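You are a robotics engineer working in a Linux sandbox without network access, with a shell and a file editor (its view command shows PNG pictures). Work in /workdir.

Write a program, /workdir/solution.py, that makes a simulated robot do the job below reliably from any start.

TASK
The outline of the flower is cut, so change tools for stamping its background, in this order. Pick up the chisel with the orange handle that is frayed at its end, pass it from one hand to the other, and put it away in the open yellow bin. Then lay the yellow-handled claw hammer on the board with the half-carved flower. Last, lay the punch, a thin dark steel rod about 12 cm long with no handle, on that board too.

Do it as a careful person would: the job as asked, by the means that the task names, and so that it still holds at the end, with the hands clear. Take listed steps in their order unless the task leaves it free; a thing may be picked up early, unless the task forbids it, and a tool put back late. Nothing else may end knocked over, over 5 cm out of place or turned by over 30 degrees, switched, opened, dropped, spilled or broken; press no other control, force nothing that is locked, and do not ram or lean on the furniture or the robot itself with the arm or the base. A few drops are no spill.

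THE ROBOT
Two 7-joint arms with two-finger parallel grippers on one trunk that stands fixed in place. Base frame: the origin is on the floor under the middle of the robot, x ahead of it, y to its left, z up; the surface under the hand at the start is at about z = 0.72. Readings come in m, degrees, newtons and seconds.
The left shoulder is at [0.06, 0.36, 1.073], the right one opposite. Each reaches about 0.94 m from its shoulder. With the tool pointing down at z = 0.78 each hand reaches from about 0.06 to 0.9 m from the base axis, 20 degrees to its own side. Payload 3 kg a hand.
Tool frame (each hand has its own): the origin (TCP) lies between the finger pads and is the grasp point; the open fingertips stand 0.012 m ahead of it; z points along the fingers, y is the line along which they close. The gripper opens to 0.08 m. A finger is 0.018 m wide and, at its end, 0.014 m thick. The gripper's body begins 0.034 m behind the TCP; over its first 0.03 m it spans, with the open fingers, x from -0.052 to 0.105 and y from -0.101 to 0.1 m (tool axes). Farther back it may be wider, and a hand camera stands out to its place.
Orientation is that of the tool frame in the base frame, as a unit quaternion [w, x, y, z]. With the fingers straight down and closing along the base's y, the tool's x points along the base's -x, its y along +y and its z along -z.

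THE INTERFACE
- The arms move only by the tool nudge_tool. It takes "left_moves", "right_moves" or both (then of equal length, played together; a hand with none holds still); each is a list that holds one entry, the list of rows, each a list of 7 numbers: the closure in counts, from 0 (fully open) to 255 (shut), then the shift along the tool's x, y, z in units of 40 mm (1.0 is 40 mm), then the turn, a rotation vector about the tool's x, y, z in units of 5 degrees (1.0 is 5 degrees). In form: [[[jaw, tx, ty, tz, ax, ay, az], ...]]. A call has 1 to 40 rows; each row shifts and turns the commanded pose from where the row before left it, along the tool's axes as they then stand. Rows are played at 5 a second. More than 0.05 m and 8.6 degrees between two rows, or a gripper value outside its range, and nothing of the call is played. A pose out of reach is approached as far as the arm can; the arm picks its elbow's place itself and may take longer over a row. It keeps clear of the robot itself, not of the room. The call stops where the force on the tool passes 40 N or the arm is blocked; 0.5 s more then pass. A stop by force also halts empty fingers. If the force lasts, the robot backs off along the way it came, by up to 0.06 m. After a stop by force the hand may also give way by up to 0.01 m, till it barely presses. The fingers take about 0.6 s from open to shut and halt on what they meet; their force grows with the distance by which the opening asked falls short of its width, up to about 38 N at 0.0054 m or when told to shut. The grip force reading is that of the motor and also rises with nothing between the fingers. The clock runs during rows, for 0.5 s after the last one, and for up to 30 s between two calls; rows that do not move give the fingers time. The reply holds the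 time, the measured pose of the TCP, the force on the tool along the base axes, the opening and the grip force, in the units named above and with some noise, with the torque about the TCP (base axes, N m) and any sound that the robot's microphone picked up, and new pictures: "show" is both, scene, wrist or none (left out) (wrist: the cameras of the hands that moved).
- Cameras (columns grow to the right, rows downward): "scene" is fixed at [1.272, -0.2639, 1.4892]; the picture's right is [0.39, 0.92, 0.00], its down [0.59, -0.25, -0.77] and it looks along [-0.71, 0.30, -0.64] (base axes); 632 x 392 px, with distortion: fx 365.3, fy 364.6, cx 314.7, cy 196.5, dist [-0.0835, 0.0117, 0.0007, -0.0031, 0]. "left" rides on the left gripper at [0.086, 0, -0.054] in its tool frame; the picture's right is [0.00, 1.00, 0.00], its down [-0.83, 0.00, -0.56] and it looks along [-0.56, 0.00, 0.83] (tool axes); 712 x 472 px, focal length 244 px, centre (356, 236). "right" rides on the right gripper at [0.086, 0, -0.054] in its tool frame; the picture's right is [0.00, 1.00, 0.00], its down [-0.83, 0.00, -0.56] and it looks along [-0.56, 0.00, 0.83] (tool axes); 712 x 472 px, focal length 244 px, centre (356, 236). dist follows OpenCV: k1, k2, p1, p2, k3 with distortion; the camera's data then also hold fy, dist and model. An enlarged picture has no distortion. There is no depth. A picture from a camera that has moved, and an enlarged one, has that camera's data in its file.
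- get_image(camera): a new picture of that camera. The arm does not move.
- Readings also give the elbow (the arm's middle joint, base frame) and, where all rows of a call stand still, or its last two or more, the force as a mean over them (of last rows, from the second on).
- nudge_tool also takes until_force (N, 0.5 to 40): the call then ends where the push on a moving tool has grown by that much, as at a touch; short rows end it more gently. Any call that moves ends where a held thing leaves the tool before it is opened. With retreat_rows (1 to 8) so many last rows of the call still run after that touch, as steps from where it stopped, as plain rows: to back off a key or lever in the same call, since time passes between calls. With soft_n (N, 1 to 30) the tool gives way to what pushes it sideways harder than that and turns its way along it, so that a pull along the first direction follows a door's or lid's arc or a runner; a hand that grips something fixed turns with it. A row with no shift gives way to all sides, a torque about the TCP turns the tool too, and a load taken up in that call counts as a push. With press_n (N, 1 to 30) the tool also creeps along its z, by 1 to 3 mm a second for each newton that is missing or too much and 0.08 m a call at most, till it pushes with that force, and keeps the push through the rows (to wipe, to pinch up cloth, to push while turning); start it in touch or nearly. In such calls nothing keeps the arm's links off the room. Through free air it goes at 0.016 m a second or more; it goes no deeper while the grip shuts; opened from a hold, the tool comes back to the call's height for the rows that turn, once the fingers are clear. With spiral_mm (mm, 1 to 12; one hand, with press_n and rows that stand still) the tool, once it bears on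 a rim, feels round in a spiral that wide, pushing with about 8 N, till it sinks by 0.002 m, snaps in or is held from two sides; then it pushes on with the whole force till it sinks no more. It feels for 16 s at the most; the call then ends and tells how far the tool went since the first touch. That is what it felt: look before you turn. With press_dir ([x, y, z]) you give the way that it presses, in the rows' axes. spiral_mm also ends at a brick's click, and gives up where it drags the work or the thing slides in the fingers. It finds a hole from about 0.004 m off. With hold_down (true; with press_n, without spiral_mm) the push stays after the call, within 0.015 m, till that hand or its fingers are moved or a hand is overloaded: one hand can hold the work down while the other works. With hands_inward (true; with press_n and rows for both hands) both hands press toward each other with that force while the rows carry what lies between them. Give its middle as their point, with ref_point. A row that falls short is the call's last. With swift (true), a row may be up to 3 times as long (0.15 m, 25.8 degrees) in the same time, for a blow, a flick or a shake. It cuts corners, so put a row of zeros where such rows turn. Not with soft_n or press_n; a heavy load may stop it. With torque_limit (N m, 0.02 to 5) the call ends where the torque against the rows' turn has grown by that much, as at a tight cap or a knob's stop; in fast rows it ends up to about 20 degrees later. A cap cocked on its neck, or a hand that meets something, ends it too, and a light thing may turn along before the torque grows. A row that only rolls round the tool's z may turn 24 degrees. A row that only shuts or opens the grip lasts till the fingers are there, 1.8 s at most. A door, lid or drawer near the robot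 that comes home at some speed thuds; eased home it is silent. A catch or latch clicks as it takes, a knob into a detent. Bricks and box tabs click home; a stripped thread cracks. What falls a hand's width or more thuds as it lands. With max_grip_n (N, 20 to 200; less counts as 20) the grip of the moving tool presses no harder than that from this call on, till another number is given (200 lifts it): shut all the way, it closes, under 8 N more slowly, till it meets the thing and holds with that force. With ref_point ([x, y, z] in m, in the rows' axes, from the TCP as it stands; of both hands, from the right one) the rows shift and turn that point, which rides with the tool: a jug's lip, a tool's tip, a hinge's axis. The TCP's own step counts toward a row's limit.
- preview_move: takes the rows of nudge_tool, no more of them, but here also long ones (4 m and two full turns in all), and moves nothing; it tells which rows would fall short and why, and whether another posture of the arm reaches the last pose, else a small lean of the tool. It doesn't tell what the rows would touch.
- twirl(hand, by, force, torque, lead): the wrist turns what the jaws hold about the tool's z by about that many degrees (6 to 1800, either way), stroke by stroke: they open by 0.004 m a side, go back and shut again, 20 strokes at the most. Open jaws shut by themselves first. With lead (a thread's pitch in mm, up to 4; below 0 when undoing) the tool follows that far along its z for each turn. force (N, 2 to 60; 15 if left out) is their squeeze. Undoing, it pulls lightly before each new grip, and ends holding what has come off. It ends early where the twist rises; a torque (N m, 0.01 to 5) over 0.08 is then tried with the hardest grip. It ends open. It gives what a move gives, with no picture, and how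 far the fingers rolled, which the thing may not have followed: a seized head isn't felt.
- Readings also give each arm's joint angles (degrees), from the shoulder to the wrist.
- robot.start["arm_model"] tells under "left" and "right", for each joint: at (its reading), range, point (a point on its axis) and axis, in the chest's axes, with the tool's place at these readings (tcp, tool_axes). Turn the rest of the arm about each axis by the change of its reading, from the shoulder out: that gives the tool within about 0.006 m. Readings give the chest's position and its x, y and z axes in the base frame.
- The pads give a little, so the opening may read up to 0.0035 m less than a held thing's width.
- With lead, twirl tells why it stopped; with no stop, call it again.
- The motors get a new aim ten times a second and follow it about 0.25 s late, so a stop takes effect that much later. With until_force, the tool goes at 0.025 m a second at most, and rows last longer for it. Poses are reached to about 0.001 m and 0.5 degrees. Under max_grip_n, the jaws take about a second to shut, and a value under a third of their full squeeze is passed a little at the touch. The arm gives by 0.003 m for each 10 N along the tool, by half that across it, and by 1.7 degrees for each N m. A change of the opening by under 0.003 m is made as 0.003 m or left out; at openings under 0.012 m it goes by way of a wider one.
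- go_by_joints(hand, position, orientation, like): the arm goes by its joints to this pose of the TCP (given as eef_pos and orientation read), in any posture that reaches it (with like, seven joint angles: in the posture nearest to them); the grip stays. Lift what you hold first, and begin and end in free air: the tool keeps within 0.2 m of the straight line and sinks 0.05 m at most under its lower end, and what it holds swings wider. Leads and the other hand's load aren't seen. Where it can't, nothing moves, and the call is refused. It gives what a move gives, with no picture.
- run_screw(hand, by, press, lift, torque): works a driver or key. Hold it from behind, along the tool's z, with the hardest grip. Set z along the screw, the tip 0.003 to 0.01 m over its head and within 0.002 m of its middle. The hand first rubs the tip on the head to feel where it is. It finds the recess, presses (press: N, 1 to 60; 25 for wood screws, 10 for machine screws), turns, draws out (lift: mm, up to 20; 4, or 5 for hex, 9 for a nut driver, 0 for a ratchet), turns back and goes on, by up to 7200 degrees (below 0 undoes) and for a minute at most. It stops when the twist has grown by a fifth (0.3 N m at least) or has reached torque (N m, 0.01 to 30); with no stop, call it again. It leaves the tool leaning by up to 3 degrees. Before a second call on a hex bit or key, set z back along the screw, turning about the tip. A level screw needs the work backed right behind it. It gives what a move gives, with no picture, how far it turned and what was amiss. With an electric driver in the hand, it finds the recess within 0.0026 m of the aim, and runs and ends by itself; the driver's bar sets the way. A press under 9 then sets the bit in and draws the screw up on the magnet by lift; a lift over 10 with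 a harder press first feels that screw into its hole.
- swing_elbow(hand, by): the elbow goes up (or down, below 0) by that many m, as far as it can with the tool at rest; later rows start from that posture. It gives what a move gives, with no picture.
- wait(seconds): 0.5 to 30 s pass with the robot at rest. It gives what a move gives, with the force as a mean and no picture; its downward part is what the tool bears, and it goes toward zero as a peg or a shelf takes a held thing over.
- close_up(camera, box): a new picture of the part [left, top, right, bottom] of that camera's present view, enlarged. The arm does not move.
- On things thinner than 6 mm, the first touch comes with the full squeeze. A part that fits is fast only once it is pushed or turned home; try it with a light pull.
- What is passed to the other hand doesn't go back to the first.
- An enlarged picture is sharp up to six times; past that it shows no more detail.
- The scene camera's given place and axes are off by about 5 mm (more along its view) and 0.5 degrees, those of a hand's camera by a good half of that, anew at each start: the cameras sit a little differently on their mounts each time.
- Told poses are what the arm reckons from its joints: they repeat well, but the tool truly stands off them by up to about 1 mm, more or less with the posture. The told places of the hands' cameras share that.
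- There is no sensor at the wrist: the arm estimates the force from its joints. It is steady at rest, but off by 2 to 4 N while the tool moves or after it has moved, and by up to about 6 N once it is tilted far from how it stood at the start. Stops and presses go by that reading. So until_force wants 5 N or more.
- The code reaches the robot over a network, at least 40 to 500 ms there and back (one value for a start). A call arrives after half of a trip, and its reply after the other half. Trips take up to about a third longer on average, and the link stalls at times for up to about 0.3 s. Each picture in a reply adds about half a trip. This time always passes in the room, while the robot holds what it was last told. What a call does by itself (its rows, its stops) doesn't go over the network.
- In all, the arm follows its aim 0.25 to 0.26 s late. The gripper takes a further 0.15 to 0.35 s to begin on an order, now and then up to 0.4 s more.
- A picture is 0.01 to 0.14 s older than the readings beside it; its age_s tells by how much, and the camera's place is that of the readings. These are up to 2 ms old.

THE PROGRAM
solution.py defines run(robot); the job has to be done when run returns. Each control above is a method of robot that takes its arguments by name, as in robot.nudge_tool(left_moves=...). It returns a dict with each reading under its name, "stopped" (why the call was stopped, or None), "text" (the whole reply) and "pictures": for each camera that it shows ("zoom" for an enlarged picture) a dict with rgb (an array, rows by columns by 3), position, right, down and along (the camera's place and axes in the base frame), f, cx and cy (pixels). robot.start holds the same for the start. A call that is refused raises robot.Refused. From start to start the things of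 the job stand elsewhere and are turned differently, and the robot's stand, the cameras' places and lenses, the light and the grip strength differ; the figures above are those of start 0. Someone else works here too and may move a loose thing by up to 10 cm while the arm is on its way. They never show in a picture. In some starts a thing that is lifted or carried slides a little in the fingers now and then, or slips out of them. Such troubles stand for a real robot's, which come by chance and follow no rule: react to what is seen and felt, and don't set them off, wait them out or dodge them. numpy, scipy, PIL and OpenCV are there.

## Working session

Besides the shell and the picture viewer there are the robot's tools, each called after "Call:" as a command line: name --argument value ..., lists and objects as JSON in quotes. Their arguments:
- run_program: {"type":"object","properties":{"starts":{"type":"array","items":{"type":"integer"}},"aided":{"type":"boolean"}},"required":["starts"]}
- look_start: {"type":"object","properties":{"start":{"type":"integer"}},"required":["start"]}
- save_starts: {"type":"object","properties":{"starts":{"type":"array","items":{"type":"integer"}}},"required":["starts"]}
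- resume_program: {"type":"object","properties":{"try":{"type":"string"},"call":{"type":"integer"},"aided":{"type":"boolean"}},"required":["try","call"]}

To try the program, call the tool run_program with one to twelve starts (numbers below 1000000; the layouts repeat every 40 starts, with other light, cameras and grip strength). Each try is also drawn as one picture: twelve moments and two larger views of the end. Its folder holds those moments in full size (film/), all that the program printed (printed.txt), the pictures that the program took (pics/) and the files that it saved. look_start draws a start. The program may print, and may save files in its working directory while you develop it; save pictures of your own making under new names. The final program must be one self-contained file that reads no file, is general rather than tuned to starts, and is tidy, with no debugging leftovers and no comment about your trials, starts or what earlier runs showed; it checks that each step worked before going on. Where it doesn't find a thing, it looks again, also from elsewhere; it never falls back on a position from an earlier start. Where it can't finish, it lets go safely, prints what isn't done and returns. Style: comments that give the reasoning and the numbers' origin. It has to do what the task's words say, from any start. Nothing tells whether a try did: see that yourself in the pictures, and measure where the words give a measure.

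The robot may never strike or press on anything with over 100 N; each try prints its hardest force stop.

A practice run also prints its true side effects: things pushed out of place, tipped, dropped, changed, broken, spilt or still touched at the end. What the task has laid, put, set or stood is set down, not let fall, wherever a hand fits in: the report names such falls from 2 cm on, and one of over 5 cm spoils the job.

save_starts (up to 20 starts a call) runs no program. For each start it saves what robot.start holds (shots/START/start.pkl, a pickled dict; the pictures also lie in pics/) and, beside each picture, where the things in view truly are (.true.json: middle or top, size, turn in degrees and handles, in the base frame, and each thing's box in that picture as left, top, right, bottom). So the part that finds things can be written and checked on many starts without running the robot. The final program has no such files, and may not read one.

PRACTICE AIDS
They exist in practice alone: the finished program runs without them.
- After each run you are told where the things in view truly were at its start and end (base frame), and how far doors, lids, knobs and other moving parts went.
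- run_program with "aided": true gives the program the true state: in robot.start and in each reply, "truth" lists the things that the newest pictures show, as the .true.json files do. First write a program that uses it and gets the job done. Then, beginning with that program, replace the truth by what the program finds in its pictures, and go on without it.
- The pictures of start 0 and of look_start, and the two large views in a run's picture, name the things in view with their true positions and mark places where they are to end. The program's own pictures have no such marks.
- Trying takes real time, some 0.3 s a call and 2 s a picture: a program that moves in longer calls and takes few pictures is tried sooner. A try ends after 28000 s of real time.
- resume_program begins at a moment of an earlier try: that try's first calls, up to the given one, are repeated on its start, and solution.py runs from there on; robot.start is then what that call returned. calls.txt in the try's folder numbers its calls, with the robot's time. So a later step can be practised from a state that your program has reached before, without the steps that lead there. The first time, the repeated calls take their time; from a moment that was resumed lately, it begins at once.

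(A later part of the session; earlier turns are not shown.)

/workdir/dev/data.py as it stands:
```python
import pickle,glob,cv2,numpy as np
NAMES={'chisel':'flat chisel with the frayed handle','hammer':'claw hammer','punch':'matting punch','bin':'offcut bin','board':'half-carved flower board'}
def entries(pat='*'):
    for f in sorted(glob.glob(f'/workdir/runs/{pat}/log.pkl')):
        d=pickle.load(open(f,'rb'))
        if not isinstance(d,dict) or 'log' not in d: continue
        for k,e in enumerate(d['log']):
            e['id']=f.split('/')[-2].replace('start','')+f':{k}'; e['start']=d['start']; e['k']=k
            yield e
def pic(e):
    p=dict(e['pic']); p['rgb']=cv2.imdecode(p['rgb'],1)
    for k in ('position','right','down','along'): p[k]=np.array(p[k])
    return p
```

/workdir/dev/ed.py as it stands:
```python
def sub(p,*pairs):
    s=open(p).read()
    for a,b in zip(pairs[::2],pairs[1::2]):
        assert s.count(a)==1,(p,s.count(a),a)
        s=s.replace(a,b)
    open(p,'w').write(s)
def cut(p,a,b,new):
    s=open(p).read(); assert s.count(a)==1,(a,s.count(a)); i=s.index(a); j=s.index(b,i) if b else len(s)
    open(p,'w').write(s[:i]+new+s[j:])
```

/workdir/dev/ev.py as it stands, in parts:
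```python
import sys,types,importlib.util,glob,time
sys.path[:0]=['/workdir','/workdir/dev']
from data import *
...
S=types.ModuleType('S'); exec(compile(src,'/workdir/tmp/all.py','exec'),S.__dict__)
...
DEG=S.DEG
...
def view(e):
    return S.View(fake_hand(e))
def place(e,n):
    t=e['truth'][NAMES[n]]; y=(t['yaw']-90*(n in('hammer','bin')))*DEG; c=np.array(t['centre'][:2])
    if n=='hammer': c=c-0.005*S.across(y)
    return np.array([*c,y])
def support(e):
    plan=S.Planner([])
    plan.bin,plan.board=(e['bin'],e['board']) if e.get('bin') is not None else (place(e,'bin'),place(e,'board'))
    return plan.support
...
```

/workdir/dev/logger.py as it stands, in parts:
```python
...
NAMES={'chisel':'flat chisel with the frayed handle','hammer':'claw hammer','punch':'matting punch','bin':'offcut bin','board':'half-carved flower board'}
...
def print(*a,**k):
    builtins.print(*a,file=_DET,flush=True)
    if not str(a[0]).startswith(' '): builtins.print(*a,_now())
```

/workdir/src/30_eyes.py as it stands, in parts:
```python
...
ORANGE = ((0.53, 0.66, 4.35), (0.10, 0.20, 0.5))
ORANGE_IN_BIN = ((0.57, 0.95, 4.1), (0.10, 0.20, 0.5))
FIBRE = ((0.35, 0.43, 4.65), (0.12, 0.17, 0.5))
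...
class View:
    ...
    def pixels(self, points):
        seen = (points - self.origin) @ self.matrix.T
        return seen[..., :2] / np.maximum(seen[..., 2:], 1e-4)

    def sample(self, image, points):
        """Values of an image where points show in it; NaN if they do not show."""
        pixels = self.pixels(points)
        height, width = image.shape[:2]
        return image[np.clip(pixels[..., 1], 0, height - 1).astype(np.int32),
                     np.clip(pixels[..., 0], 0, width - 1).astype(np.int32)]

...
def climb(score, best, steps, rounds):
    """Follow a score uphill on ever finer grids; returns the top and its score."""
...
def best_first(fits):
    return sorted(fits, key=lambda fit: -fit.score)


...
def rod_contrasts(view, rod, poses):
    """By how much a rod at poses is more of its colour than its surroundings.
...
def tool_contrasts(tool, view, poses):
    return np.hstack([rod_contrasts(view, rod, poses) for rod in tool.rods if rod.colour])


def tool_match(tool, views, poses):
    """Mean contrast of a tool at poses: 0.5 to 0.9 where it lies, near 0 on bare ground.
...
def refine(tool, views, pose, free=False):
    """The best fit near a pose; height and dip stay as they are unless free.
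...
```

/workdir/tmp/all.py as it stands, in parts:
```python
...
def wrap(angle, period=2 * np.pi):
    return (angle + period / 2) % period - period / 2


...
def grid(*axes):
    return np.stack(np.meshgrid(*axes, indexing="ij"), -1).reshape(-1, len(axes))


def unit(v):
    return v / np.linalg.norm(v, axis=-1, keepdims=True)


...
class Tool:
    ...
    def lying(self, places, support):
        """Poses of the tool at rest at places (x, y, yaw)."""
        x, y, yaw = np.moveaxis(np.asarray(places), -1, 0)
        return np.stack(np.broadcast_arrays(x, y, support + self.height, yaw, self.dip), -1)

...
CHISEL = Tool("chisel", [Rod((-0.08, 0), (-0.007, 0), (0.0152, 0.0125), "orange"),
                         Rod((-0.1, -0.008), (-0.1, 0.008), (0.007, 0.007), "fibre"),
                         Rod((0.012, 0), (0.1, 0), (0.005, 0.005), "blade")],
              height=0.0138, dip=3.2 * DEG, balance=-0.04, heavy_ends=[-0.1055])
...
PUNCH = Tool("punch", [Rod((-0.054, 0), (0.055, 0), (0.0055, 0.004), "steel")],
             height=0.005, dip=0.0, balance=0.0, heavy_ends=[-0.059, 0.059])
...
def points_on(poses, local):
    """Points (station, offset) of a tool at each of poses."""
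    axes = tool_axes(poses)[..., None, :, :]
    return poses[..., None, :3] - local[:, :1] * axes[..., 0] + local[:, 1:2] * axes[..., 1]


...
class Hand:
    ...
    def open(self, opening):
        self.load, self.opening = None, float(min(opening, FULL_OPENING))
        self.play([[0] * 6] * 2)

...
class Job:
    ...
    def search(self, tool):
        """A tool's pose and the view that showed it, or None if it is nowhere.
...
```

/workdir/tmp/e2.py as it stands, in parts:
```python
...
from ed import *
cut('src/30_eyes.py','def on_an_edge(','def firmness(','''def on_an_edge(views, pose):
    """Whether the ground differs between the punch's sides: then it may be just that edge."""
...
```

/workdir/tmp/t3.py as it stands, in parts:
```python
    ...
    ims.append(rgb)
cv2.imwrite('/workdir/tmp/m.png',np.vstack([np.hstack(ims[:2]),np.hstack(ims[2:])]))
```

```bash
cd /workdir; cat > dev/show2.py <<'E'
"""show2.py tool RUN:k ... : pictures with the true tool's ends marked"""
import sys; sys.path.insert(0,'/workdir/dev')
from ev import *
name=sys.argv[1]; tool=getattr(S,name.upper()); ims=[]; cache={}
for a in sys.argv[2:]:
    run,k=a.split(':'); 
    if run not in cache: cache[run]=list(entries(run.replace('_','_start')))
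    e=cache[run][int(k)]; v=view(e); im=pic(e)['rgb'][:,:,::-1].copy()
    pl=place(e,name); pose=np.array([*pl[:2],e['truth'][NAMES[name]]['centre'][2],pl[2],0])
    for q in v.pixels(S.points_on(pose,np.array([[-0.075,0],[0.075,0]]))).astype(int): cv2.circle(im,tuple(map(int,q)),3,(0,255,255),1)
    cv2.putText(im,f"{a} {e['why']}",(5,18),0,0.55,(255,255,255),2); ims.append(im)
n=2 if len(ims)<=4 else 3
while len(ims)%n: ims.append(0*ims[0])
cv2.imwrite('/workdir/tmp/m.png',np.vstack([np.hstack(ims[i:i+n]) for i in range(0,len(ims),n)]))
E
python3 dev/show2.py punch 024_80:37 024_80:38 024_93:37 024_93:38 024_87:21 024_87:22
```

```text
(no output)
```

View /workdir/tmp/m.png

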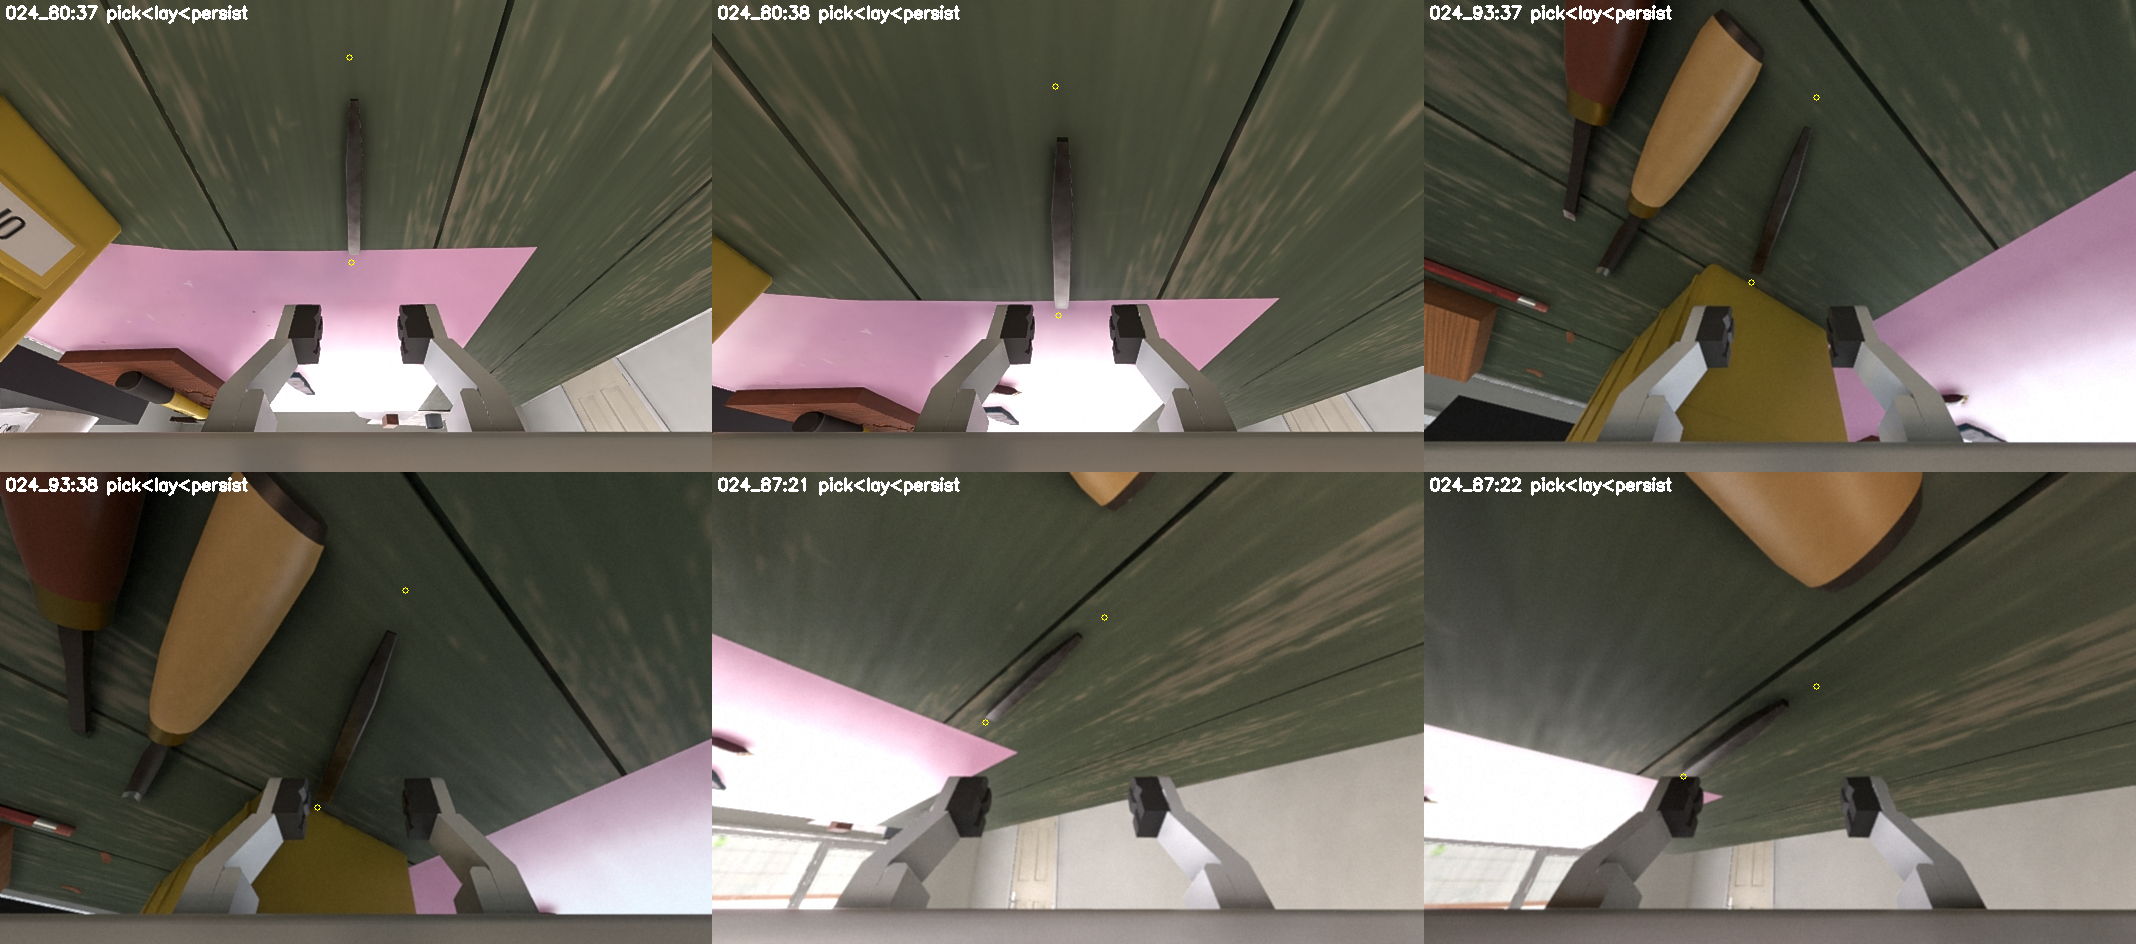

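```bash
cd /workdir; grep -B7 -A2 "fingers missed\|no longer where" runs/024_start{83,72,92}/detail.txt runs/023_start62/detail.txt | cut -c13-220; echo; cut -c1-220 runs/024_start82/detail.txt | sed -n 1,40p
```

```text
rt83/detail.txt-  look_at_board hammer margin 0.010 t=185 pic 18
rt83/detail.txt-  tool_fits punch [0.87  0.309 0.74 ] dip 4 s0.77 f0.76 | [0.87  0.309 0.738] dip -1 s0.76 f0.73 err [ 2.8 -3.8 -0. ] true z 0.725 t=196 pic 20
rt83/detail.txt-  hover left [0.87  0.309 0.743] yaw -151 pitch 10 cost 1.7 st 0.0 depth 0.0030 open 0.034 t=206 pic 20
rt83/detail.txt-  confirm punch OK s0.75 shown 1.00 d [ 3. -1.] 0.5 err [ 5.8 -4.7  0.5] t=206 pic 21
rt83/detail.txt-  confirm punch OK s0.74 shown 1.00 d [-0.7  1. ] -1.2 err [ 5.1 -3.8 -0.7] t=207 pic 22
rt83/detail.txt-  feel left False dz 0.0001 z 0.7431 F [-1.5 -0.7  0.6] {'creep': 0.005} t=211 pic 22
rt83/detail.txt-  shut left 0.0 t=213 pic 22
rt83/detail.txt:Once more: the fingers missed the punch.
rt83/detail.txt-   MOVED matting punch [0.866, 0.311, 0.725] 29.0 -> [0.884, 0.282, 0.725] 24.0 0
rt83/detail.txt-  tool_fits punch [0.885 0.278 0.737] dip -1 s0.74 f0.69 | [0.717 0.403 0.729] dip 17 s0.52 f0.00 err [-0.6 -3.8 -0.4] true z 0.725 t=220 pic 24

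rt72/detail.txt-  confirm hammer OK s0.69 shown 1.00 d [-3.4 -0.2] 0.2 err [ 3.4 -1.   0.1] t=199 pic 18
rt72/detail.txt-  look_at_board hammer margin 0.014 t=199 pic 18
rt72/detail.txt-  tool_fits punch [0.766 0.324 0.725] dip 0 s0.66 f0.57 | [0.741 0.177 0.725] dip 0 s0.38 f0.13 err [ 4.2 -2.7  0.2] true z 0.725 t=211 pic 20
rt72/detail.txt-  hover left [0.766 0.324 0.734] yaw -155 pitch 0 cost 0.8 st 0.0 depth 0.0090 open 0.034 t=221 pic 20
rt72/detail.txt-  confirm punch OK s0.52 shown 1.00 d [-3.9  0.6] 1.6 err [ 0.3 -2.2  1.8] t=221 pic 21
rt72/detail.txt-   MOVED matting punch [0.761, 0.325, 0.725] 25.0 -> [0.814, 0.325, 0.725] 25.0 0
rt72/detail.txt-  confirm punch NO s0.16 shown 0.53 d [102.9  13.4] 3.7 err [54.7 36.8  5.5] t=223 pic 22
rt72/detail.txt:Once more: the punch is no longer where it was.
rt72/detail.txt-  tool_fits punch [0.815 0.323 0.725] dip 0 s0.61 f0.47 | [0.775 0.544 0.725] dip 0 s0.41 f0.00 err [ 0.2 -2.7  0.7] true z 0.725 t=229 pic 24
rt72/detail.txt-  hover left [0.815 0.323 0.734] yaw -154 pitch 0 cost 0.7 st 0.0 depth 0.0090 open 0.034 t=240 pic 24

rt92/detail.txt-  tool_fits chisel [ 0.58  -0.035  0.734] dip 3 s0.54 f0.74 | [ 0.587 -0.126  0.734] dip 3 s0.29 f0.60 err [ 0.4 -0.  -0.4] true z 0.734 t=80 pic 10
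rt92/detail.txt-  hover right [ 0.582 -0.083  0.753] yaw 113 pitch 5 cost 6.0 st -0.05 depth 0.0161 open 0.062 t=92 pic 10
rt92/detail.txt-  confirm chisel OK s0.56 shown 1.00 d [ 2.9 -1.1] 0.1 err [ 3.2 -1.1 -0.2] t=92 pic 11
rt92/detail.txt-  confirm chisel OK s0.53 shown 1.00 d [4.6 3.7] -0.1 err [ 7.8  2.5 -0.3] t=94 pic 12
rt92/detail.txt-  feel right False dz -0.0003 z 0.7524 F [1.  1.3 1.1] {'creep': 0.005} t=98 pic 12
rt92/detail.txt-  play right STOPPED stopped in row 1 (right hand): the held thing left the tool; the commanded pose is now the measured one t=100 pic 12
rt92/detail.txt-  shut right 0.0 t=100 pic 12
rt92/detail.txt:Once more: the fingers missed the chisel.
rt92/detail.txt-   MOVED flat chisel with the frayed handle [0.58, -0.035, 0.734] 93.0 -> [0.581, -0.039, 0.734] 116.0 62
rt92/detail.txt-   MOVED half-carved flower board [0.472, -0.227, 0.729] -91.0 -> [0.464, -0.232, 0.729] -88.0 0

rt62/detail.txt-  confirm hammer OK s0.69 shown 1.00 d [2.7 1.7] 1.2 err [ 3.  -0.2  0.8] t=206 pic 19
rt62/detail.txt-  look_at_board hammer margin 0.013 t=206 pic 19
rt62/detail.txt-  tool_fits punch [0.843 0.338 0.725] dip 0 s0.71 f0.69 | [0.631 0.392 0.747] dip 36 s0.70 f0.00 err [-1.1  5.7  0. ] true z 0.725 t=215 pic 21
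rt62/detail.txt-  hover left [0.842 0.34  0.735] yaw -56 pitch -10 cost 1.3 st 0.0 depth 0.0104 open 0.034 t=225 pic 21
rt62/detail.txt-  confirm punch OK s0.75 shown 1.00 d [-1.6 -0.4] 1.0 err [-2.7  5.3  1. ] t=225 pic 22
rt62/detail.txt-   MOVED matting punch [0.839, 0.334, 0.725] -56.0 -> [0.873, 0.392, 0.725] -56.0 0
rt62/detail.txt-  confirm punch NO s0.03 shown 0.47 d [-98.8   5.6] -2.0 err [-72.5 -51.4  -1. ] t=227 pic 23
rt62/detail.txt:Once more: the punch is no longer where it was.
rt62/detail.txt-   MOVED matting punch [0.873, 0.392, 0.725] -56.0 -> [0.884, 0.412, 0.725] -58.0 0
rt62/detail.txt-  tool_fits punch [0.888 0.416 0.725] dip 0 s0.46 fnan | [0.863 0.457 0.725] dip 0 s0.34 fnan err [-1.3  5.9 -1.3] true z 0.725 t=233 pic 25

  find_box bin [0.463 0.268 3.298] err [ 0.  -1.5 -0. ] t=10 pic 3
  find_box board [ 0.457 -0.316  1.459] err [-9.6 -2.1 -0.4] t=10 pic 3
  tool_fits chisel [ 0.679 -0.325  0.734] dip 3 s0.79 f0.89 | [ 0.693 -0.414  0.734] dip 3 s0.32 f0.81 err [ 0.1 -0.6 -0.4] true z 0.734 t=42 pic 5
  hover right [ 0.686 -0.363  0.739] yaw 101 pitch 15 cost 1.4 st -0.04 depth 0.0030 open 0.051 t=57 pic 5
  confirm chisel OK s0.73 shown 1.00 d [4.5 2.3] -0.4 err [ 4.6  1.6 -0.8] t=57 pic 6
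  confirm chisel OK s0.74 shown 0.88 d [-0.4 -0.7] -0.3 err [ 4.2  1.  -1.1] t=59 pic 7
  feel right False dz -0.0001 z 0.7388 F [-0.1  0.3  1. ] {'creep': 0.005} t=64 pic 7
  shut right 0.0289 t=66 pic 7
Once more: the chisel slipped out of the fingers.
   MOVED flat chisel with the frayed handle [0.678, -0.325, 0.734] 101.0 -> [0.683, -0.325, 0.734] 103.0 19
  tool_fits chisel [ 0.681 -0.326  0.734] dip 3 s0.79 f0.89 | [ 0.652 -0.319  0.829] dip -74 s0.31 f0.31 err [-0.3  2.2  0.1] true z 0.734 t=74 pic 9
  hover right [ 0.69  -0.364  0.739] yaw 103 pitch 15 cost 1.2 st -0.04 depth 0.0030 open 0.051 t=87 pic 9
  confirm chisel OK s0.73 shown 1.00 d [ 1.7 -0.3] 0.3 err [1.4 1.9 0.5] t=87 pic 10
  confirm chisel OK s0.75 shown 0.88 d [ 3.1 -0.1] -0.5 err [ 4.5  1.8 -0. ] t=89 pic 11
  feel right False dz -0.0004 z 0.7385 F [-0.8 -0.6  1. ] {'creep': 0.005} t=94 pic 11
  shut right 0.0289 t=96 pic 11
   inhand right chisel off [ 0.002 -0.    -0.001] tilt 18 exp 3 w 0.0289 t=98
  station_by_butt -0.040 -> -0.036 t=98 pic 12
   inhand right chisel off [-0.002 -0.    -0.001] tilt 90 exp 90 w 0.0289 t=116
  station_by_butt -0.036 -> -0.040 t=116 pic 13
  feel left False dz 0.0004 z 1.0061 F [ 0.3 -0.1  0.2] {} t=120 pic 13
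  shut left 0.0062 t=122 pic 13
   inhand left chisel off [-0.001 -0.001  0.006] tilt 91 exp 90 w 0.0031 t=136
  find_box bin [0.469 0.269 3.297] err [-6.5 -1.  -0.1] t=136 pic 14
Once more: the chisel slipped out of the fingers.
   MOVED flat chisel with the frayed handle [0.406, 0.242, 0.97] 153.0 -> [0.415, 0.201, 0.822] -89.0 65
  tool_fits chisel [0.415 0.211 0.808] dip -58 s0.43 f0.29 | [0.374 0.632 0.799] dip -39 s0.25 f0.27 err [-9.9 -0.3  0. ] true z 0.822 t=150 pic 16
  tool_fits chisel [0.417 0.208 0.819] dip -58 s0.43 f0.52 | [0.602 0.617 0.734] dip 3 s0.20 fnan err [-6.9  2.2 -1.5] true z 0.822 t=166 pic 18
  tool_fits chisel [0.735 0.401 0.734] dip 3 s0.34 f0.15 | [0.41  0.202 0.825] dip -57 s0.29 fnan err [-194.9  323.2  -89.9] true z 0.822 t=182 pic 20
  tool_fits chisel [0.414 0.201 0.819] dip -55 s0.44 f0.56 | [0.423 0.204 0.821] dip -55 s0.38 f0.40 err [-0.4 -0.7 56.1] true z 0.822 t=197 pic 22
  tool_fits chisel [0.738 0.401 0.734] dip 3 s0.38 f0.16 | [0.43  0.213 0.83 ] dip -57 s0.33 f0.69 err [-194.7  326.6  -90.2] true z 0.822 t=212 pic 24
  tool_fits chisel [0.594 0.178 0.734] dip 3 s0.26 fnan | [0.246 0.166 0.734] dip 3 s0.21 fnan err [ 25.6 179.  -98.3] true z 0.822 t=233 pic 26
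  tool_fits chisel [0.42  0.497 0.817] dip -58 s0.25 f0.65 | [0.54  0.259 0.738] dip 3 s0.20 fnan err [-296.1    9.9  129.4] true z 0.822 t=246 pic 28
  tool_fits chisel [0.486 0.186 0.738] dip 3 s0.27 fnan | [0.415 0.224 0.738] dip 3 s0.22 fnan err [15.9 70.9 86.2] true z 0.822 t=259 pic 30
  tool_fits chisel [0.738 0.403 0.734] dip 3 s0.34 f0.23 | [0.436 0.246 0.818] dip -52 s0.26 f0.68 err [-196.1  326.6  -90.7] true z 0.822 t=272 pic 32
  tool_fits chisel [0.733 0.401 0.734] dip 3 s0.33 f0.13 | [0.493 0.239 0.798] dip -38 s0.26 f0.46 err [-194.2  321.5  -89.5] true z 0.822 t=291 pic 34
  tool_fits chisel [0.73  0.401 0.734] dip 3 s0.33 f0.18 | [0.565 0.651 0.794] dip -37 s0.27 f0.65 err [-194.9  318.4  -89.9] true z 0.822 t=305 pic 36
  tool_fits chisel [0.901 0.033 0.734] dip 3 s0.22 fnan | [ 0.411 -0.548  0.752] dip 3 s0.20 fnan err [ 176.3  482.9 -126.4] true z 0.822 t=319 pic 38
  tool_fits chisel [ 0.399 -0.286  0.752] dip 3 s0.21 fnan | [0.708 0.119 0.734] dip 3 s0.20 fnan err [ 487.1  -24.4 -167.4] true z 0.822 t=337 pic 40
  tool_fits chisel [ 0.301 -0.363  0.734] dip 3 s0.21 fnan | [ 0.21  -0.261  0.734] dip 3 s0.20 fnan err [ 561.9 -123.3  -56.1] true z 0.822 t=352 pic 42
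```

```bash
cd /workdir; ls runs/024_start87 runs/024_start87/film; grep -n "" runs/024_start87/calls.txt | sed -n 72,92p | cut -c1-200
```

```text
runs/024_start87:
calls.txt
detail.txt
film
film.png
log.pkl
pics
printed.txt
solution.py

runs/024_start87/film:
00_0s.png
01_48s.png
02_75s.png
03_101s.png
04_125s.png
05_163s.png
06_195s.png
07_258s.png
08_311s.png
09_372s.png
10_461s.png
11_515s.png
72:72 191.6 s get_image
73:73 194.9 s nudge_tool
74:74 198.9 s nudge_tool
75:75 200.4 s nudge_tool
76:76 200.5 s get_image
77:77 202.5 s nudge_tool
78:78 202.7 s get_image
79:79 211.4 s nudge_tool
80:80 215.2 s nudge_tool
81:81 215.3 s get_image
82:82 216.6 s nudge_tool
83:83 216.7 s get_image
84:84 219.0 s nudge_tool
85:85 220.6 s nudge_tool
86:86 222.7 s nudge_tool
87:87 224.2 s nudge_tool
88:88 233.6 s nudge_tool
89:89 234.6 s nudge_tool
90:90 235.8 s nudge_tool
91:91 235.9 s get_image
92:92 237.6 s nudge_tool
```

```bash
cd /workdir; cat > tmp/c7.py <<'E'
import re,glob
for f in sorted(glob.glob('/workdir/runs/02[134]_*/detail.txt')):
    L=open(f).read().split('\n'); last=None
    for i,l in enumerate(L):
        if 'hover' in l and ' st ' in l and i+1<len(L) and 'confirm punch' in L[i+1]:
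            res=[x for x in L[i+1:i+8] if 'shut' in x or 'Once' in x][:2]
            m=re.search(r'yaw (\S+) pitch (\S+) cost (\S+) st (\S+) depth (\S+) open (\S+)',l)
            if res and 'shut' in res[0]: print(f.split('/')[-2],m.groups(),res[0].split()[2],res[1][:50] if len(res)>1 else '')
E
python3 tmp/c7.py; python3 dev/show2.py chisel 024_82:15 024_82:16 024_82:17 024_82:21 024_82:22 024_82:14
```

```text
023_start107 ('-117', '10', '1.9', '-0.022', '0.0104', '0.040') 0.0097 
023_start45 ('46', '0', '0.8', '0.0', '0.0090', '0.034') 0.0099 
023_start51 ('-188', '0', '0.7', '0.0', '0.0090', '0.034') 0.0097 
023_start57 ('-139', '0', '0.6', '0.0', '0.0090', '0.034') 0.0097 Once more: the punch slipped out of the fingers.
023_start57 ('-149', '0', '0.5', '0.0', '0.0090', '0.034') 0.0097 Once more: the punch slipped out of the fingers.
023_start57 ('-161', '0', '0.6', '0.0', '0.0090', '0.034') 0.0097 
023_start58 ('-86', '0', '0.6', '0.0', '0.0090', '0.034') 0.01 Once more: the punch slipped out of the fingers.
023_start58 ('-90', '10', '0.5', '0.0', '0.0104', '0.034') 0.01 
023_start59 ('-59', '0', '1.3', '0.0', '0.0030', '0.034') 0.0095 
023_start61 ('-36', '-10', '1.8', '-0.042', '0.0104', '0.035') 0.0096 
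023_start62 ('-43', '-10', '2.2', '-0.042', '0.0104', '0.041') 0.0098 
023_start67 ('-116', '10', '1.8', '-0.022', '0.0104', '0.040') 0.0096 
023_start76 ('-191', '10', '3.5', '-0.042', '0.0104', '0.050') 0.0096 
024_start147 ('-143', '10', '4.3', '0.0', '0.0104', '0.061') 0.0096 Once more: the punch slipped out of the fingers.
024_start147 ('-146', '10', '1.7', '0.0', '0.0104', '0.040') 0.01 
024_start71 ('-132', '10', '1.2', '-0.022', '0.0104', '0.034') 0.0097 
024_start72 ('-154', '0', '0.7', '0.0', '0.0090', '0.034') 0.0099 
024_start80 ('-126', '10', '0.8', '0.0', '0.0104', '0.034') 0.0099 Once more: the punch slipped out of the fingers.
024_start81 ('-195', '30', '4.7', '-0.042', '0.0030', '0.035') 0.0096 
024_start83 ('-151', '10', '1.7', '0.0', '0.0030', '0.034') 0.0 Once more: the fingers missed the punch.
024_start83 ('-156', '10', '1.4', '0.022', '0.0030', '0.033') 0.0095 
024_start87 ('-44', '-20', '4.9', '0.042', '0.0117', '0.060') 0.0 Once more: the fingers missed the punch.
024_start90 ('-196', '20', '3.7', '-0.042', '0.0117', '0.041') 0.0045 
024_start92 ('-44', '-10', '1.1', '0.042', '0.0104', '0.032') 0.0078 
```

View /workdir/tmp/m.png

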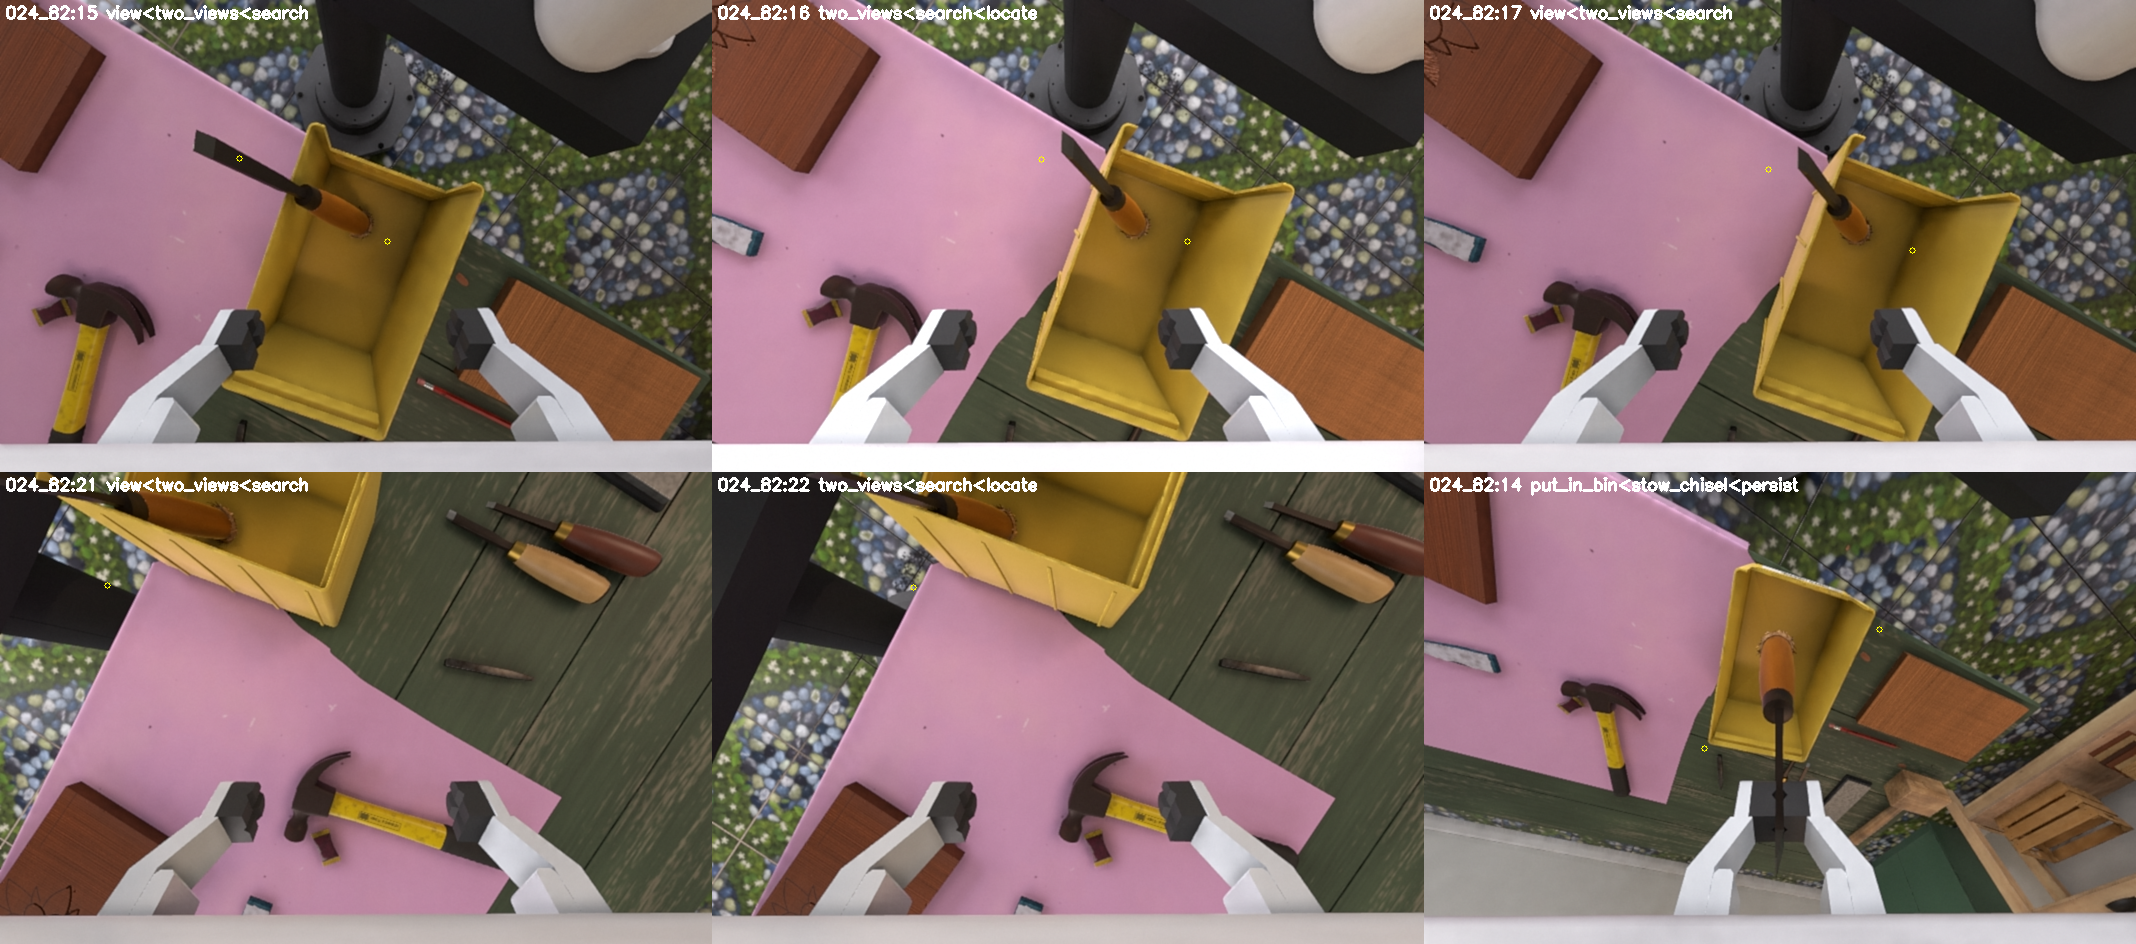

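```bash
cd /workdir; cat > tmp/c8.py <<'E'
import sys; sys.path.insert(0,'/workdir/dev')
from ev import *
E=list(entries('024_start82'))[:24]
for a in (15,17,19,21):
    vs=[view(E[a]),view(E[a+1])]
    best=S.best_first(S.refine(S.CHISEL,vs,np.array([0.415,0.201,0.822,y*DEG,d*DEG]),free=True) for y in (-95,-89,-83) for d in (-60,-54))[0]
    print(a,best.where[:3].round(3),best.where[3:]/DEG,best.score)
    for v in vs:
        for r in S.CHISEL.rods: print('   ',r.colour,S.rod_contrasts(v,r,best.where[None])[0])
        print('   col',v.sample(v.colour,S.points_on(best.where,np.array([[-.1,0],[-.07,0],[-.04,0],[-.015,0],[.03,0],[.08,0]]))).round(2).tolist())
for run,ks in (('024_start80',(37,38)),('024_start93',(37,38,43,44)),('024_start87',(21,22))):
    E=list(entries(run))
    for k in ks:
        v=view(E[k]); pose=S.PUNCH.lying(place(E[k],'punch'),S.TABLE)
        best=None
        for dy in np.arange(-0.008,0.0081,0.001):
            c=v.sample(v.colour,S.points_on(pose,S.grid([-0.045,-0.02,0,0.02,0.045],[dy])))
            if best is None or np.nanmean(c[:,2])<best[0]: best=np.nanmean(c[:,2]),dy,c
        s=v.sample(v.colour,S.points_on(pose,S.grid([-0.045,0,0.045],[best[1]-0.011,best[1]+0.011])))
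        print(run,k,best[2].round(2).tolist(),'\n    side',s.round(2).tolist())
E
python3 tmp/c8.py | sed 's/\(\.[0-9][0-9]\)[0-9]\{6,\}/\1/g'
```

```text
15 [0.41 0.21 0.82] [-88.34 -58.44] 0.48
    orange [0.37 0.36 0.33 0.25 0.36 0.47 0.53 0.77 0.32 0.88 0.06 0.11]
    fibre [0.13 0.4  0.38 0.25 0.42 0.62 0.66]
    blade [ 0.37 -0.45  0.69  0.6   0.68  0.69  0.72  0.81  0.95  0.71  0.8   0.15  0.94]
   col [[0.55, 1.01, 3.84], [0.60, 1.45, 3.95], [0.60, 1.36, 4.05], [0.56, 1.22, 4.09], [0.21, 0.21, 3.47], [0.18, 0.15, 3.56]]
    orange [ 0.37  0.35  0.23  0.19  0.25  0.49  0.56  0.72  0.28  0.6  -0.02 -0.04]
    fibre [0.5  0.4  0.26 0.68 0.61 0.59 0.58]
    blade [-0.17 -0.19  0.5   0.54  0.54  0.66  0.79  0.86  0.93  0.89  0.72  0.87  0.92]
   col [[0.49, 1.01, 4.30], [0.55, 1.25, 4.26], [0.57, 1.33, 4.25], [0.56, 1.13, 4.30], [0.21, 0.33, 3.79], [0.12, 0.18, 3.99]]
17 [0.42 0.21 0.82] [-89.77 -58.3 ] 0.42
    orange [ 0.52  0.47  0.51  0.47  0.48  0.51  0.6   0.66  0.15  0.52 -0.03 -0.06]
    fibre [0.41 0.26 0.33 0.8  0.36 0.33 0.67]
    blade [-0.14  0.21  0.52  0.5   0.52  0.5   0.51  0.72  0.87  0.89  0.58  0.94  0.97]
   col [[0.47, 0.93, 4.15], [0.55, 1.37, 4.11], [0.56, 1.33, 4.11], [0.56, 1.14, 4.13], [0.23, 0.37, 3.53], [0.14, 0.25, 3.91]]
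    orange [ 0.32  0.42  0.46  0.44  0.46  0.51  0.5   0.13  0.37  0.62 -0.09 -0.19]
    fibre [0.09 0.1  0.19 0.   0.01 0.13 0.49]
    blade [0.51 0.82 0.6  0.39 0.45 0.47 0.34 0.41 0.41 0.76 0.59 0.66 0.62]
   col [[0.50, 1.34, 4.30], [0.51, 1.17, 4.30], [0.56, 1.17, 4.26], [0.43, 0.93, 3.96], [0.25, 0.54, 3.78], [0.28, 0.31, 4.05]]
19 [0.42 0.22 0.83] [-82.1  -68.52] 0.38
    orange [0.21 0.29 0.49 0.72 0.9  0.83  nan  nan 0.24 0.34 0.95 0.99]
    fibre [0.26 0.19 0.48 0.22 0.3  0.45 0.5 ]
    blade [0.69 0.55  nan  nan  nan  nan  nan  nan  nan 0.65 0.69  nan  nan]
   col [[0.21, 0.73, 4.80], [0.61, 1.35, 4.11], [0.57, 0.97, 4.19], [0.52, 0.67, 4.28], [0.28, 0.58, 4.48], [nan, nan, nan]]
    orange [0.21 0.4  0.45 0.31 0.65 0.92 0.9   nan 0.72 0.32  nan  nan]
    fibre [0.3  0.24 0.51 0.53 0.53 0.49 0.65]
    blade [nan nan nan nan nan nan nan nan nan nan nan nan nan]
   col [[0.50, 0.76, 3.81], [0.61, 1.40, 3.91], [0.56, 1.21, 4.01], [0.51, 0.81, 4.09], [nan, nan, nan], [nan, nan, nan]]
21 [0.42 0.2  0.82] [-102.27  -58.58] 0.41
    orange [0.55 0.4  0.22 0.24 0.31 0.45 0.59 0.74 0.06 0.32 0.53 0.97]
    fibre [ 0.34 -0.26  0.01  0.7   0.5   0.01 -0.01]
    blade [0.69 0.38 0.61 0.71 0.79 0.37  nan  nan  nan 0.97 0.97  nan  nan]
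   col [[0.30, 1.09, 4.34], [0.63, 1.5, 4.01], [0.61, 1.32, 4.05], [0.56, 1.14, 4.15], [0.30, 0.49, 3.53], [0.25, 0.34, 3.65]]
    orange [0.58 0.62 0.51 0.45 0.45 0.43 0.51 0.54 0.02 0.07 0.16 0.9 ]
    fibre [ 0.12 -0.06  0.01  0.35  0.39  0.01  0.02]
    blade [0.92 0.3  0.74 0.71 0.63 0.62 0.57  nan  nan 0.96 0.98  nan  nan]
   col [[0.30, 1.09, 4.44], [0.58, 1.38, 4.09], [0.60, 1.34, 4.07], [0.57, 1.23, 4.13], [0.31, 0.46, 3.47], [0.30, 0.56, 3.63]]
024_start80 37 [[0.02, 0.11, 4.26], [0.01, 0.12, 4.26], [0.01, 0.15, 4.07], [0.00, 0.18, 4.03], [-0.00, 0.21, 4.01]] 
    side [[-0.01, 0.15, 4.53], [0.03, 0.07, 4.51], [-0.01, 0.20, 4.38], [0.02, 0.10, 4.13], [-0.02, 0.23, 4.36], [-0.02, 0.21, 4.01]]
024_start80 38 [[0.01, 0.07, 4.53], [0.00, 0.10, 4.32], [-0.00, 0.10, 4.17], [-0.01, 0.15, 4.03], [-0.02, 0.21, 4.05]] 
    side [[0.07, 0.00, 4.82], [-0.00, 0.10, 4.61], [0.07, 0.05, 4.38], [-0.01, 0.15, 4.46], [0.0, 0.21, 4.0], [-0.02, 0.21, 4.34]]
024_start93 37 [[0.27, 0.5, 3.20], [0.14, 0.37, 3.55], [0.10, 0.18, 3.68], [0.07, 0.09, 3.78], [0.09, 0.20, 3.41]] 
    side [[-0.05, 0.20, 3.89], [-0.03, 0.30, 4.03], [-0.09, 0.20, 3.82], [-0.07, 0.23, 3.95], [-0.07, 0.21, 4.03], [-0.05, 0.25, 4.05]]
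024_start93 38 [[0.27, 0.58, 3.11], [0.14, 0.40, 3.47], [0.14, 0.36, 3.71], [0.07, 0.18, 3.50], [0.0, 0.31, 3.09]] 
    side [[-0.07, 0.20, 3.67], [nan, nan, nan], [-0.09, 0.20, 3.72], [-0.05, 0.25, 3.85], [-0.07, 0.21, 3.95], [-0.10, 0.25, 3.93]]
024_start93 43 [[0.25, 0.47, 3.10], [0.15, 0.34, 3.34], [0.10, 0.18, 3.52], [0.07, 0.07, 3.68], [0.09, 0.15, 3.39]] 
    side [[-0.07, 0.25, 3.70], [-0.02, 0.27, 3.94], [-0.05, 0.15, 3.71], [-0.05, 0.25, 3.81], [-0.10, 0.23, 3.97], [-0.05, 0.25, 3.98]]
024_start93 44 [[0.25, 0.54, 3.14], [0.17, 0.38, 3.52], [0.14, 0.33, 3.71], [0.10, 0.15, 3.56], [0.02, 0.30, 3.08]] 
    side [[-0.10, 0.21, 3.69], [-0.02, 0.28, 3.79], [-0.10, 0.21, 3.72], [-0.07, 0.27, 3.84], [-0.09, 0.25, 3.98], [-0.07, 0.30, 3.94]]
024_start87 21 [[0.05, 0.14, 3.99], [0.05, 0.12, 3.65], [0.05, 0.18, 3.55], [0.07, 0.15, 3.40], [-0.00, 0.20, 3.77]] 
    side [[0.07, 0.03, 4.44], [0.07, 0.14, 4.69], [0.07, 0.09, 4.11], [0.00, 0.20, 4.53], [-0.01, 0.21, 4.21], [-0.05, 0.28, 3.57]]
024_start87 22 [[0.05, 0.09, 4.15], [0.05, 0.10, 3.81], [0.05, 0.12, 3.58], [0.07, 0.15, 3.33], [0.02, 0.23, 3.11]] 
    side [[nan, nan, nan], [0.05, 0.10, 4.67], [0.07, 0.07, 4.11], [0.02, 0.17, 4.46], [-0.01, 0.20, 4.11], [-0.05, 0.20, 4.05]]
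```

```bash
cd /workdir; cat > tmp/e3.py <<'E'
import sys; sys.path.insert(0,'/workdir/dev')
from ed import *
sub('src/30_eyes.py','ORANGE_IN_BIN = ((0.57, 0.95, 4.1), (0.10, 0.20, 0.5))','ORANGE_IN_BIN = ((0.57, 1.15, 4.1), (0.10, 0.30, 0.5))')
E
python3 tmp/e3.py; cat > tmp/c9.py <<'E'
import sys; sys.path.insert(0,'/workdir/dev')
from ev import *
import pickle
rng=np.random.default_rng(0)
def generic(view,rod,poses):
    ends=S.points_on(poses,np.array([rod.start,rod.end])).astype(np.float32)
    axis=S.unit(ends[:,1]-ends[:,0]); sight=S.unit(ends-view.origin.astype(np.float32)); side=S.unit(np.cross(axis,sight[:,0]))
    along=np.linspace(0,1,rod.count,dtype=np.float32)[:,None]
    middles=ends[:,:1]+along*(ends[:,1:]-ends[:,:1]); radii=rod.radii[0]+along*(rod.radii[1]-rod.radii[0])
    offsets=radii*[-0.7,0,0.7,-1,-1,1,1]+[0,0,0,-0.0015,-0.004,0.0015,0.004]
    v=view.sample(view.colour,middles[:,:,None]+offsets[...,None]*side[:,None,None])
    ins=v[:,:,:3].mean(2); u=lambda a,b:np.minimum(np.linalg.norm((a-b)/[0.2,0.25,0.7],axis=-1),1)
    c=[np.fmin(u(ins,v[:,:,3:5].mean(2)),u(ins,v[:,:,5:].mean(2)))]
    return np.hstack(c)
def local(tool,v,pose):
    f=S.climb(lambda p:S.tool_match(tool,[v],p),pose,np.array([0.003,0.003,0,0.03,0]),4)
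    c=S.tool_contrasts(tool,v,f.where[None]); return np.nanmean(c),np.isfinite(c).mean(),f.where
rows=[]
for e in entries('02[134]_*'):
    if not e['why'].startswith('pick'): continue
    if e['id'].startswith(('024_80','024_93')) and e['k']>50: continue
    h=e['hands'][e['cam']=='right']; v=None
    for tool in (S.CHISEL,S.HAMMER,S.PUNCH):
        if NAMES[tool.name] not in e['truth']: continue
        pl=place(e,tool.name)
        pose=tool.lying(pl,support(e)(pl[:2]))
        if np.linalg.norm(S.points_on(pose,tool.spheres)[:,:2]-h['pose'][:2],axis=1).min()>0.012: continue
        v=view(e)
        if tool is S.PUNCH and S.refine(tool,[v],pose+[0,0,0,np.pi,0]).score>S.refine(tool,[v],pose).score: pose=pose+[0,0,0,np.pi,0]
        for kind in range(5):
            a=rng.uniform(0,6.28); d=[0.003,*rng.uniform(0.03,0.1,4)][kind]
            if kind==4: a=pose[3]+np.pi*rng.integers(2)
            p=pose+[d*np.cos(a),d*np.sin(a),0,rng.normal()*0.02,0]
            s0,sh,w=local(tool,v,p); f=S.refine(tool,[v],p); s1=np.nanmean(S.tool_contrasts(tool,v,f.where[None]))
            rows.append((e['id'],tool.name,kind,s0,sh,s1,np.linalg.norm(f.where[:2]-p[:2]),abs(S.wrap(f.where[3]-p[3]))/DEG,h['pose'][2]-pose[2],np.linalg.norm(w[:2]-pose[:2]),np.linalg.norm(f.where[:2]-pose[:2])))
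pickle.dump(rows,open('tmp/conf.pkl','wb'))
for n in ('chisel','hammer','punch'):
    for lab,ks in (('true',[0]),('moved',[1,2,3]),('along',[4])):
        A=np.array([r[3:] for r in rows if r[1]==n and r[2] in ks])
        print(n,lab,len(A),'s0',np.nanpercentile(A[:,0],[0,5,50,90,95,100]),'gain',np.nanpercentile(A[:,2]-A[:,0],[0,5,25,50,95,100]))
for r in rows:
    if r[2]==0 and (r[3]<0.45 or r[6]>0.012): print(r[0],r[1],np.array(r[3:]).round(3).tolist())
E
time python3 tmp/c9.py 2>&1 | grep -v Warn
```

```text
  s0,sh,w=local(tool,v,p); f=S.refine(tool,[v],p); s1=np.nanmean(S.tool_contrasts(tool,v,f.where[None]))
  c=S.tool_contrasts(tool,v,f.where[None]); return np.nanmean(c),np.isfinite(c).mean(),f.where
chisel true 76 s0 [0.49 0.6  0.68 0.73 0.74 0.76] gain [-0.04  0.01  0.02  0.03  0.06  0.09]
chisel moved 228 s0 [-0.13 -0.06  0.    0.15  0.27  0.46] gain [-0.09 -0.02 -0.    0.02  0.53  0.78]
chisel along 76 s0 [-0.01  0.04  0.17  0.33  0.36  0.47] gain [-0.08 -0.01  0.32  0.47  0.6   0.65]
hammer true 74 s0 [0.42 0.48 0.62 0.71 0.75 0.78] gain [-0.    0.    0.01  0.01  0.05  0.07]
hammer moved 222 s0 [-0.4  -0.12  0.03  0.27  0.31  0.46] gain [-0.06 -0.01  0.02  0.11  0.58  1.  ]
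hammer along 74 s0 [0.07 0.13 0.3  0.37 0.38 0.44] gain [0.01 0.04 0.27 0.32 0.59 0.64]
punch true 80 s0 [0.28 0.33 0.69 0.77 0.78 0.8 ] gain [-0.07  0.    0.01  0.02  0.11  0.18]
punch moved 240 s0 [-0.14 -0.01  0.06  0.23  0.34  0.69] gain [-0.08 -0.    0.06  0.13  0.55  0.83]
punch along 80 s0 [0.06 0.06 0.3  0.44 0.47 0.68] gain [-0.01  0.01  0.09  0.27  0.5   0.59]
021_69:18 punch [0.338, 1.0, 0.521, 0.008, 5.3, 0.099, 0.002, 0.005]
021_69:19 punch [0.315, 1.0, 0.348, 0.003, 4.172, 0.049, 0.002, 0.001]
023_58:22 punch [0.357, 1.0, 0.418, 0.006, 5.551, 0.05, 0.01, 0.003]
023_62:29 punch [0.443, 1.0, 0.503, 0.012, 0.358, 0.05, 0.005, 0.013]
023_67:7 chisel [0.616, 0.875, 0.657, 0.013, 0.206, 0.045, 0.007, 0.01]
024_72:26 punch [0.379, 1.0, 0.52, 0.009, 4.226, 0.05, 0.004, 0.006]
024_80:37 punch [0.402, 1.0, 0.518, 0.007, 5.515, 0.1, 0.001, 0.005]
024_80:38 punch [0.329, 1.0, 0.364, 0.007, 6.41, 0.05, 0.008, 0.008]
024_80:41 punch [0.406, 1.0, 0.509, 0.002, 6.598, 0.1, 0.001, 0.004]
024_80:42 punch [0.278, 1.0, 0.387, 0.004, 7.108, 0.051, 0.005, 0.007]
024_83:16 hammer [0.418, 1.0, 0.439, 0.005, 1.755, 0.043, 0.008, 0.007]
024_87:21 punch [0.41, 1.0, 0.424, 0.001, 0.627, 0.101, 0.003, 0.004]
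024_87:22 punch [0.321, 0.733, 0.473, 0.023, 10.009, 0.05, 0.006, 0.02]
024_93:37 punch [0.451, 1.0, 0.492, 0.02, 4.226, 0.1, 0.003, 0.018]
024_93:38 punch [0.289, 1.0, 0.316, 0.003, 1.504, 0.048, 0.006, 0.004]
024_93:43 punch [0.446, 1.0, 0.478, 0.004, 3.939, 0.098, 0.004, 0.004]
024_93:44 punch [0.386, 1.0, 0.315, 0.005, 1.083, 0.05, 0.007, 0.003]
real	0m56.901s
user	0m55.105s
sys	0m1.338s
```

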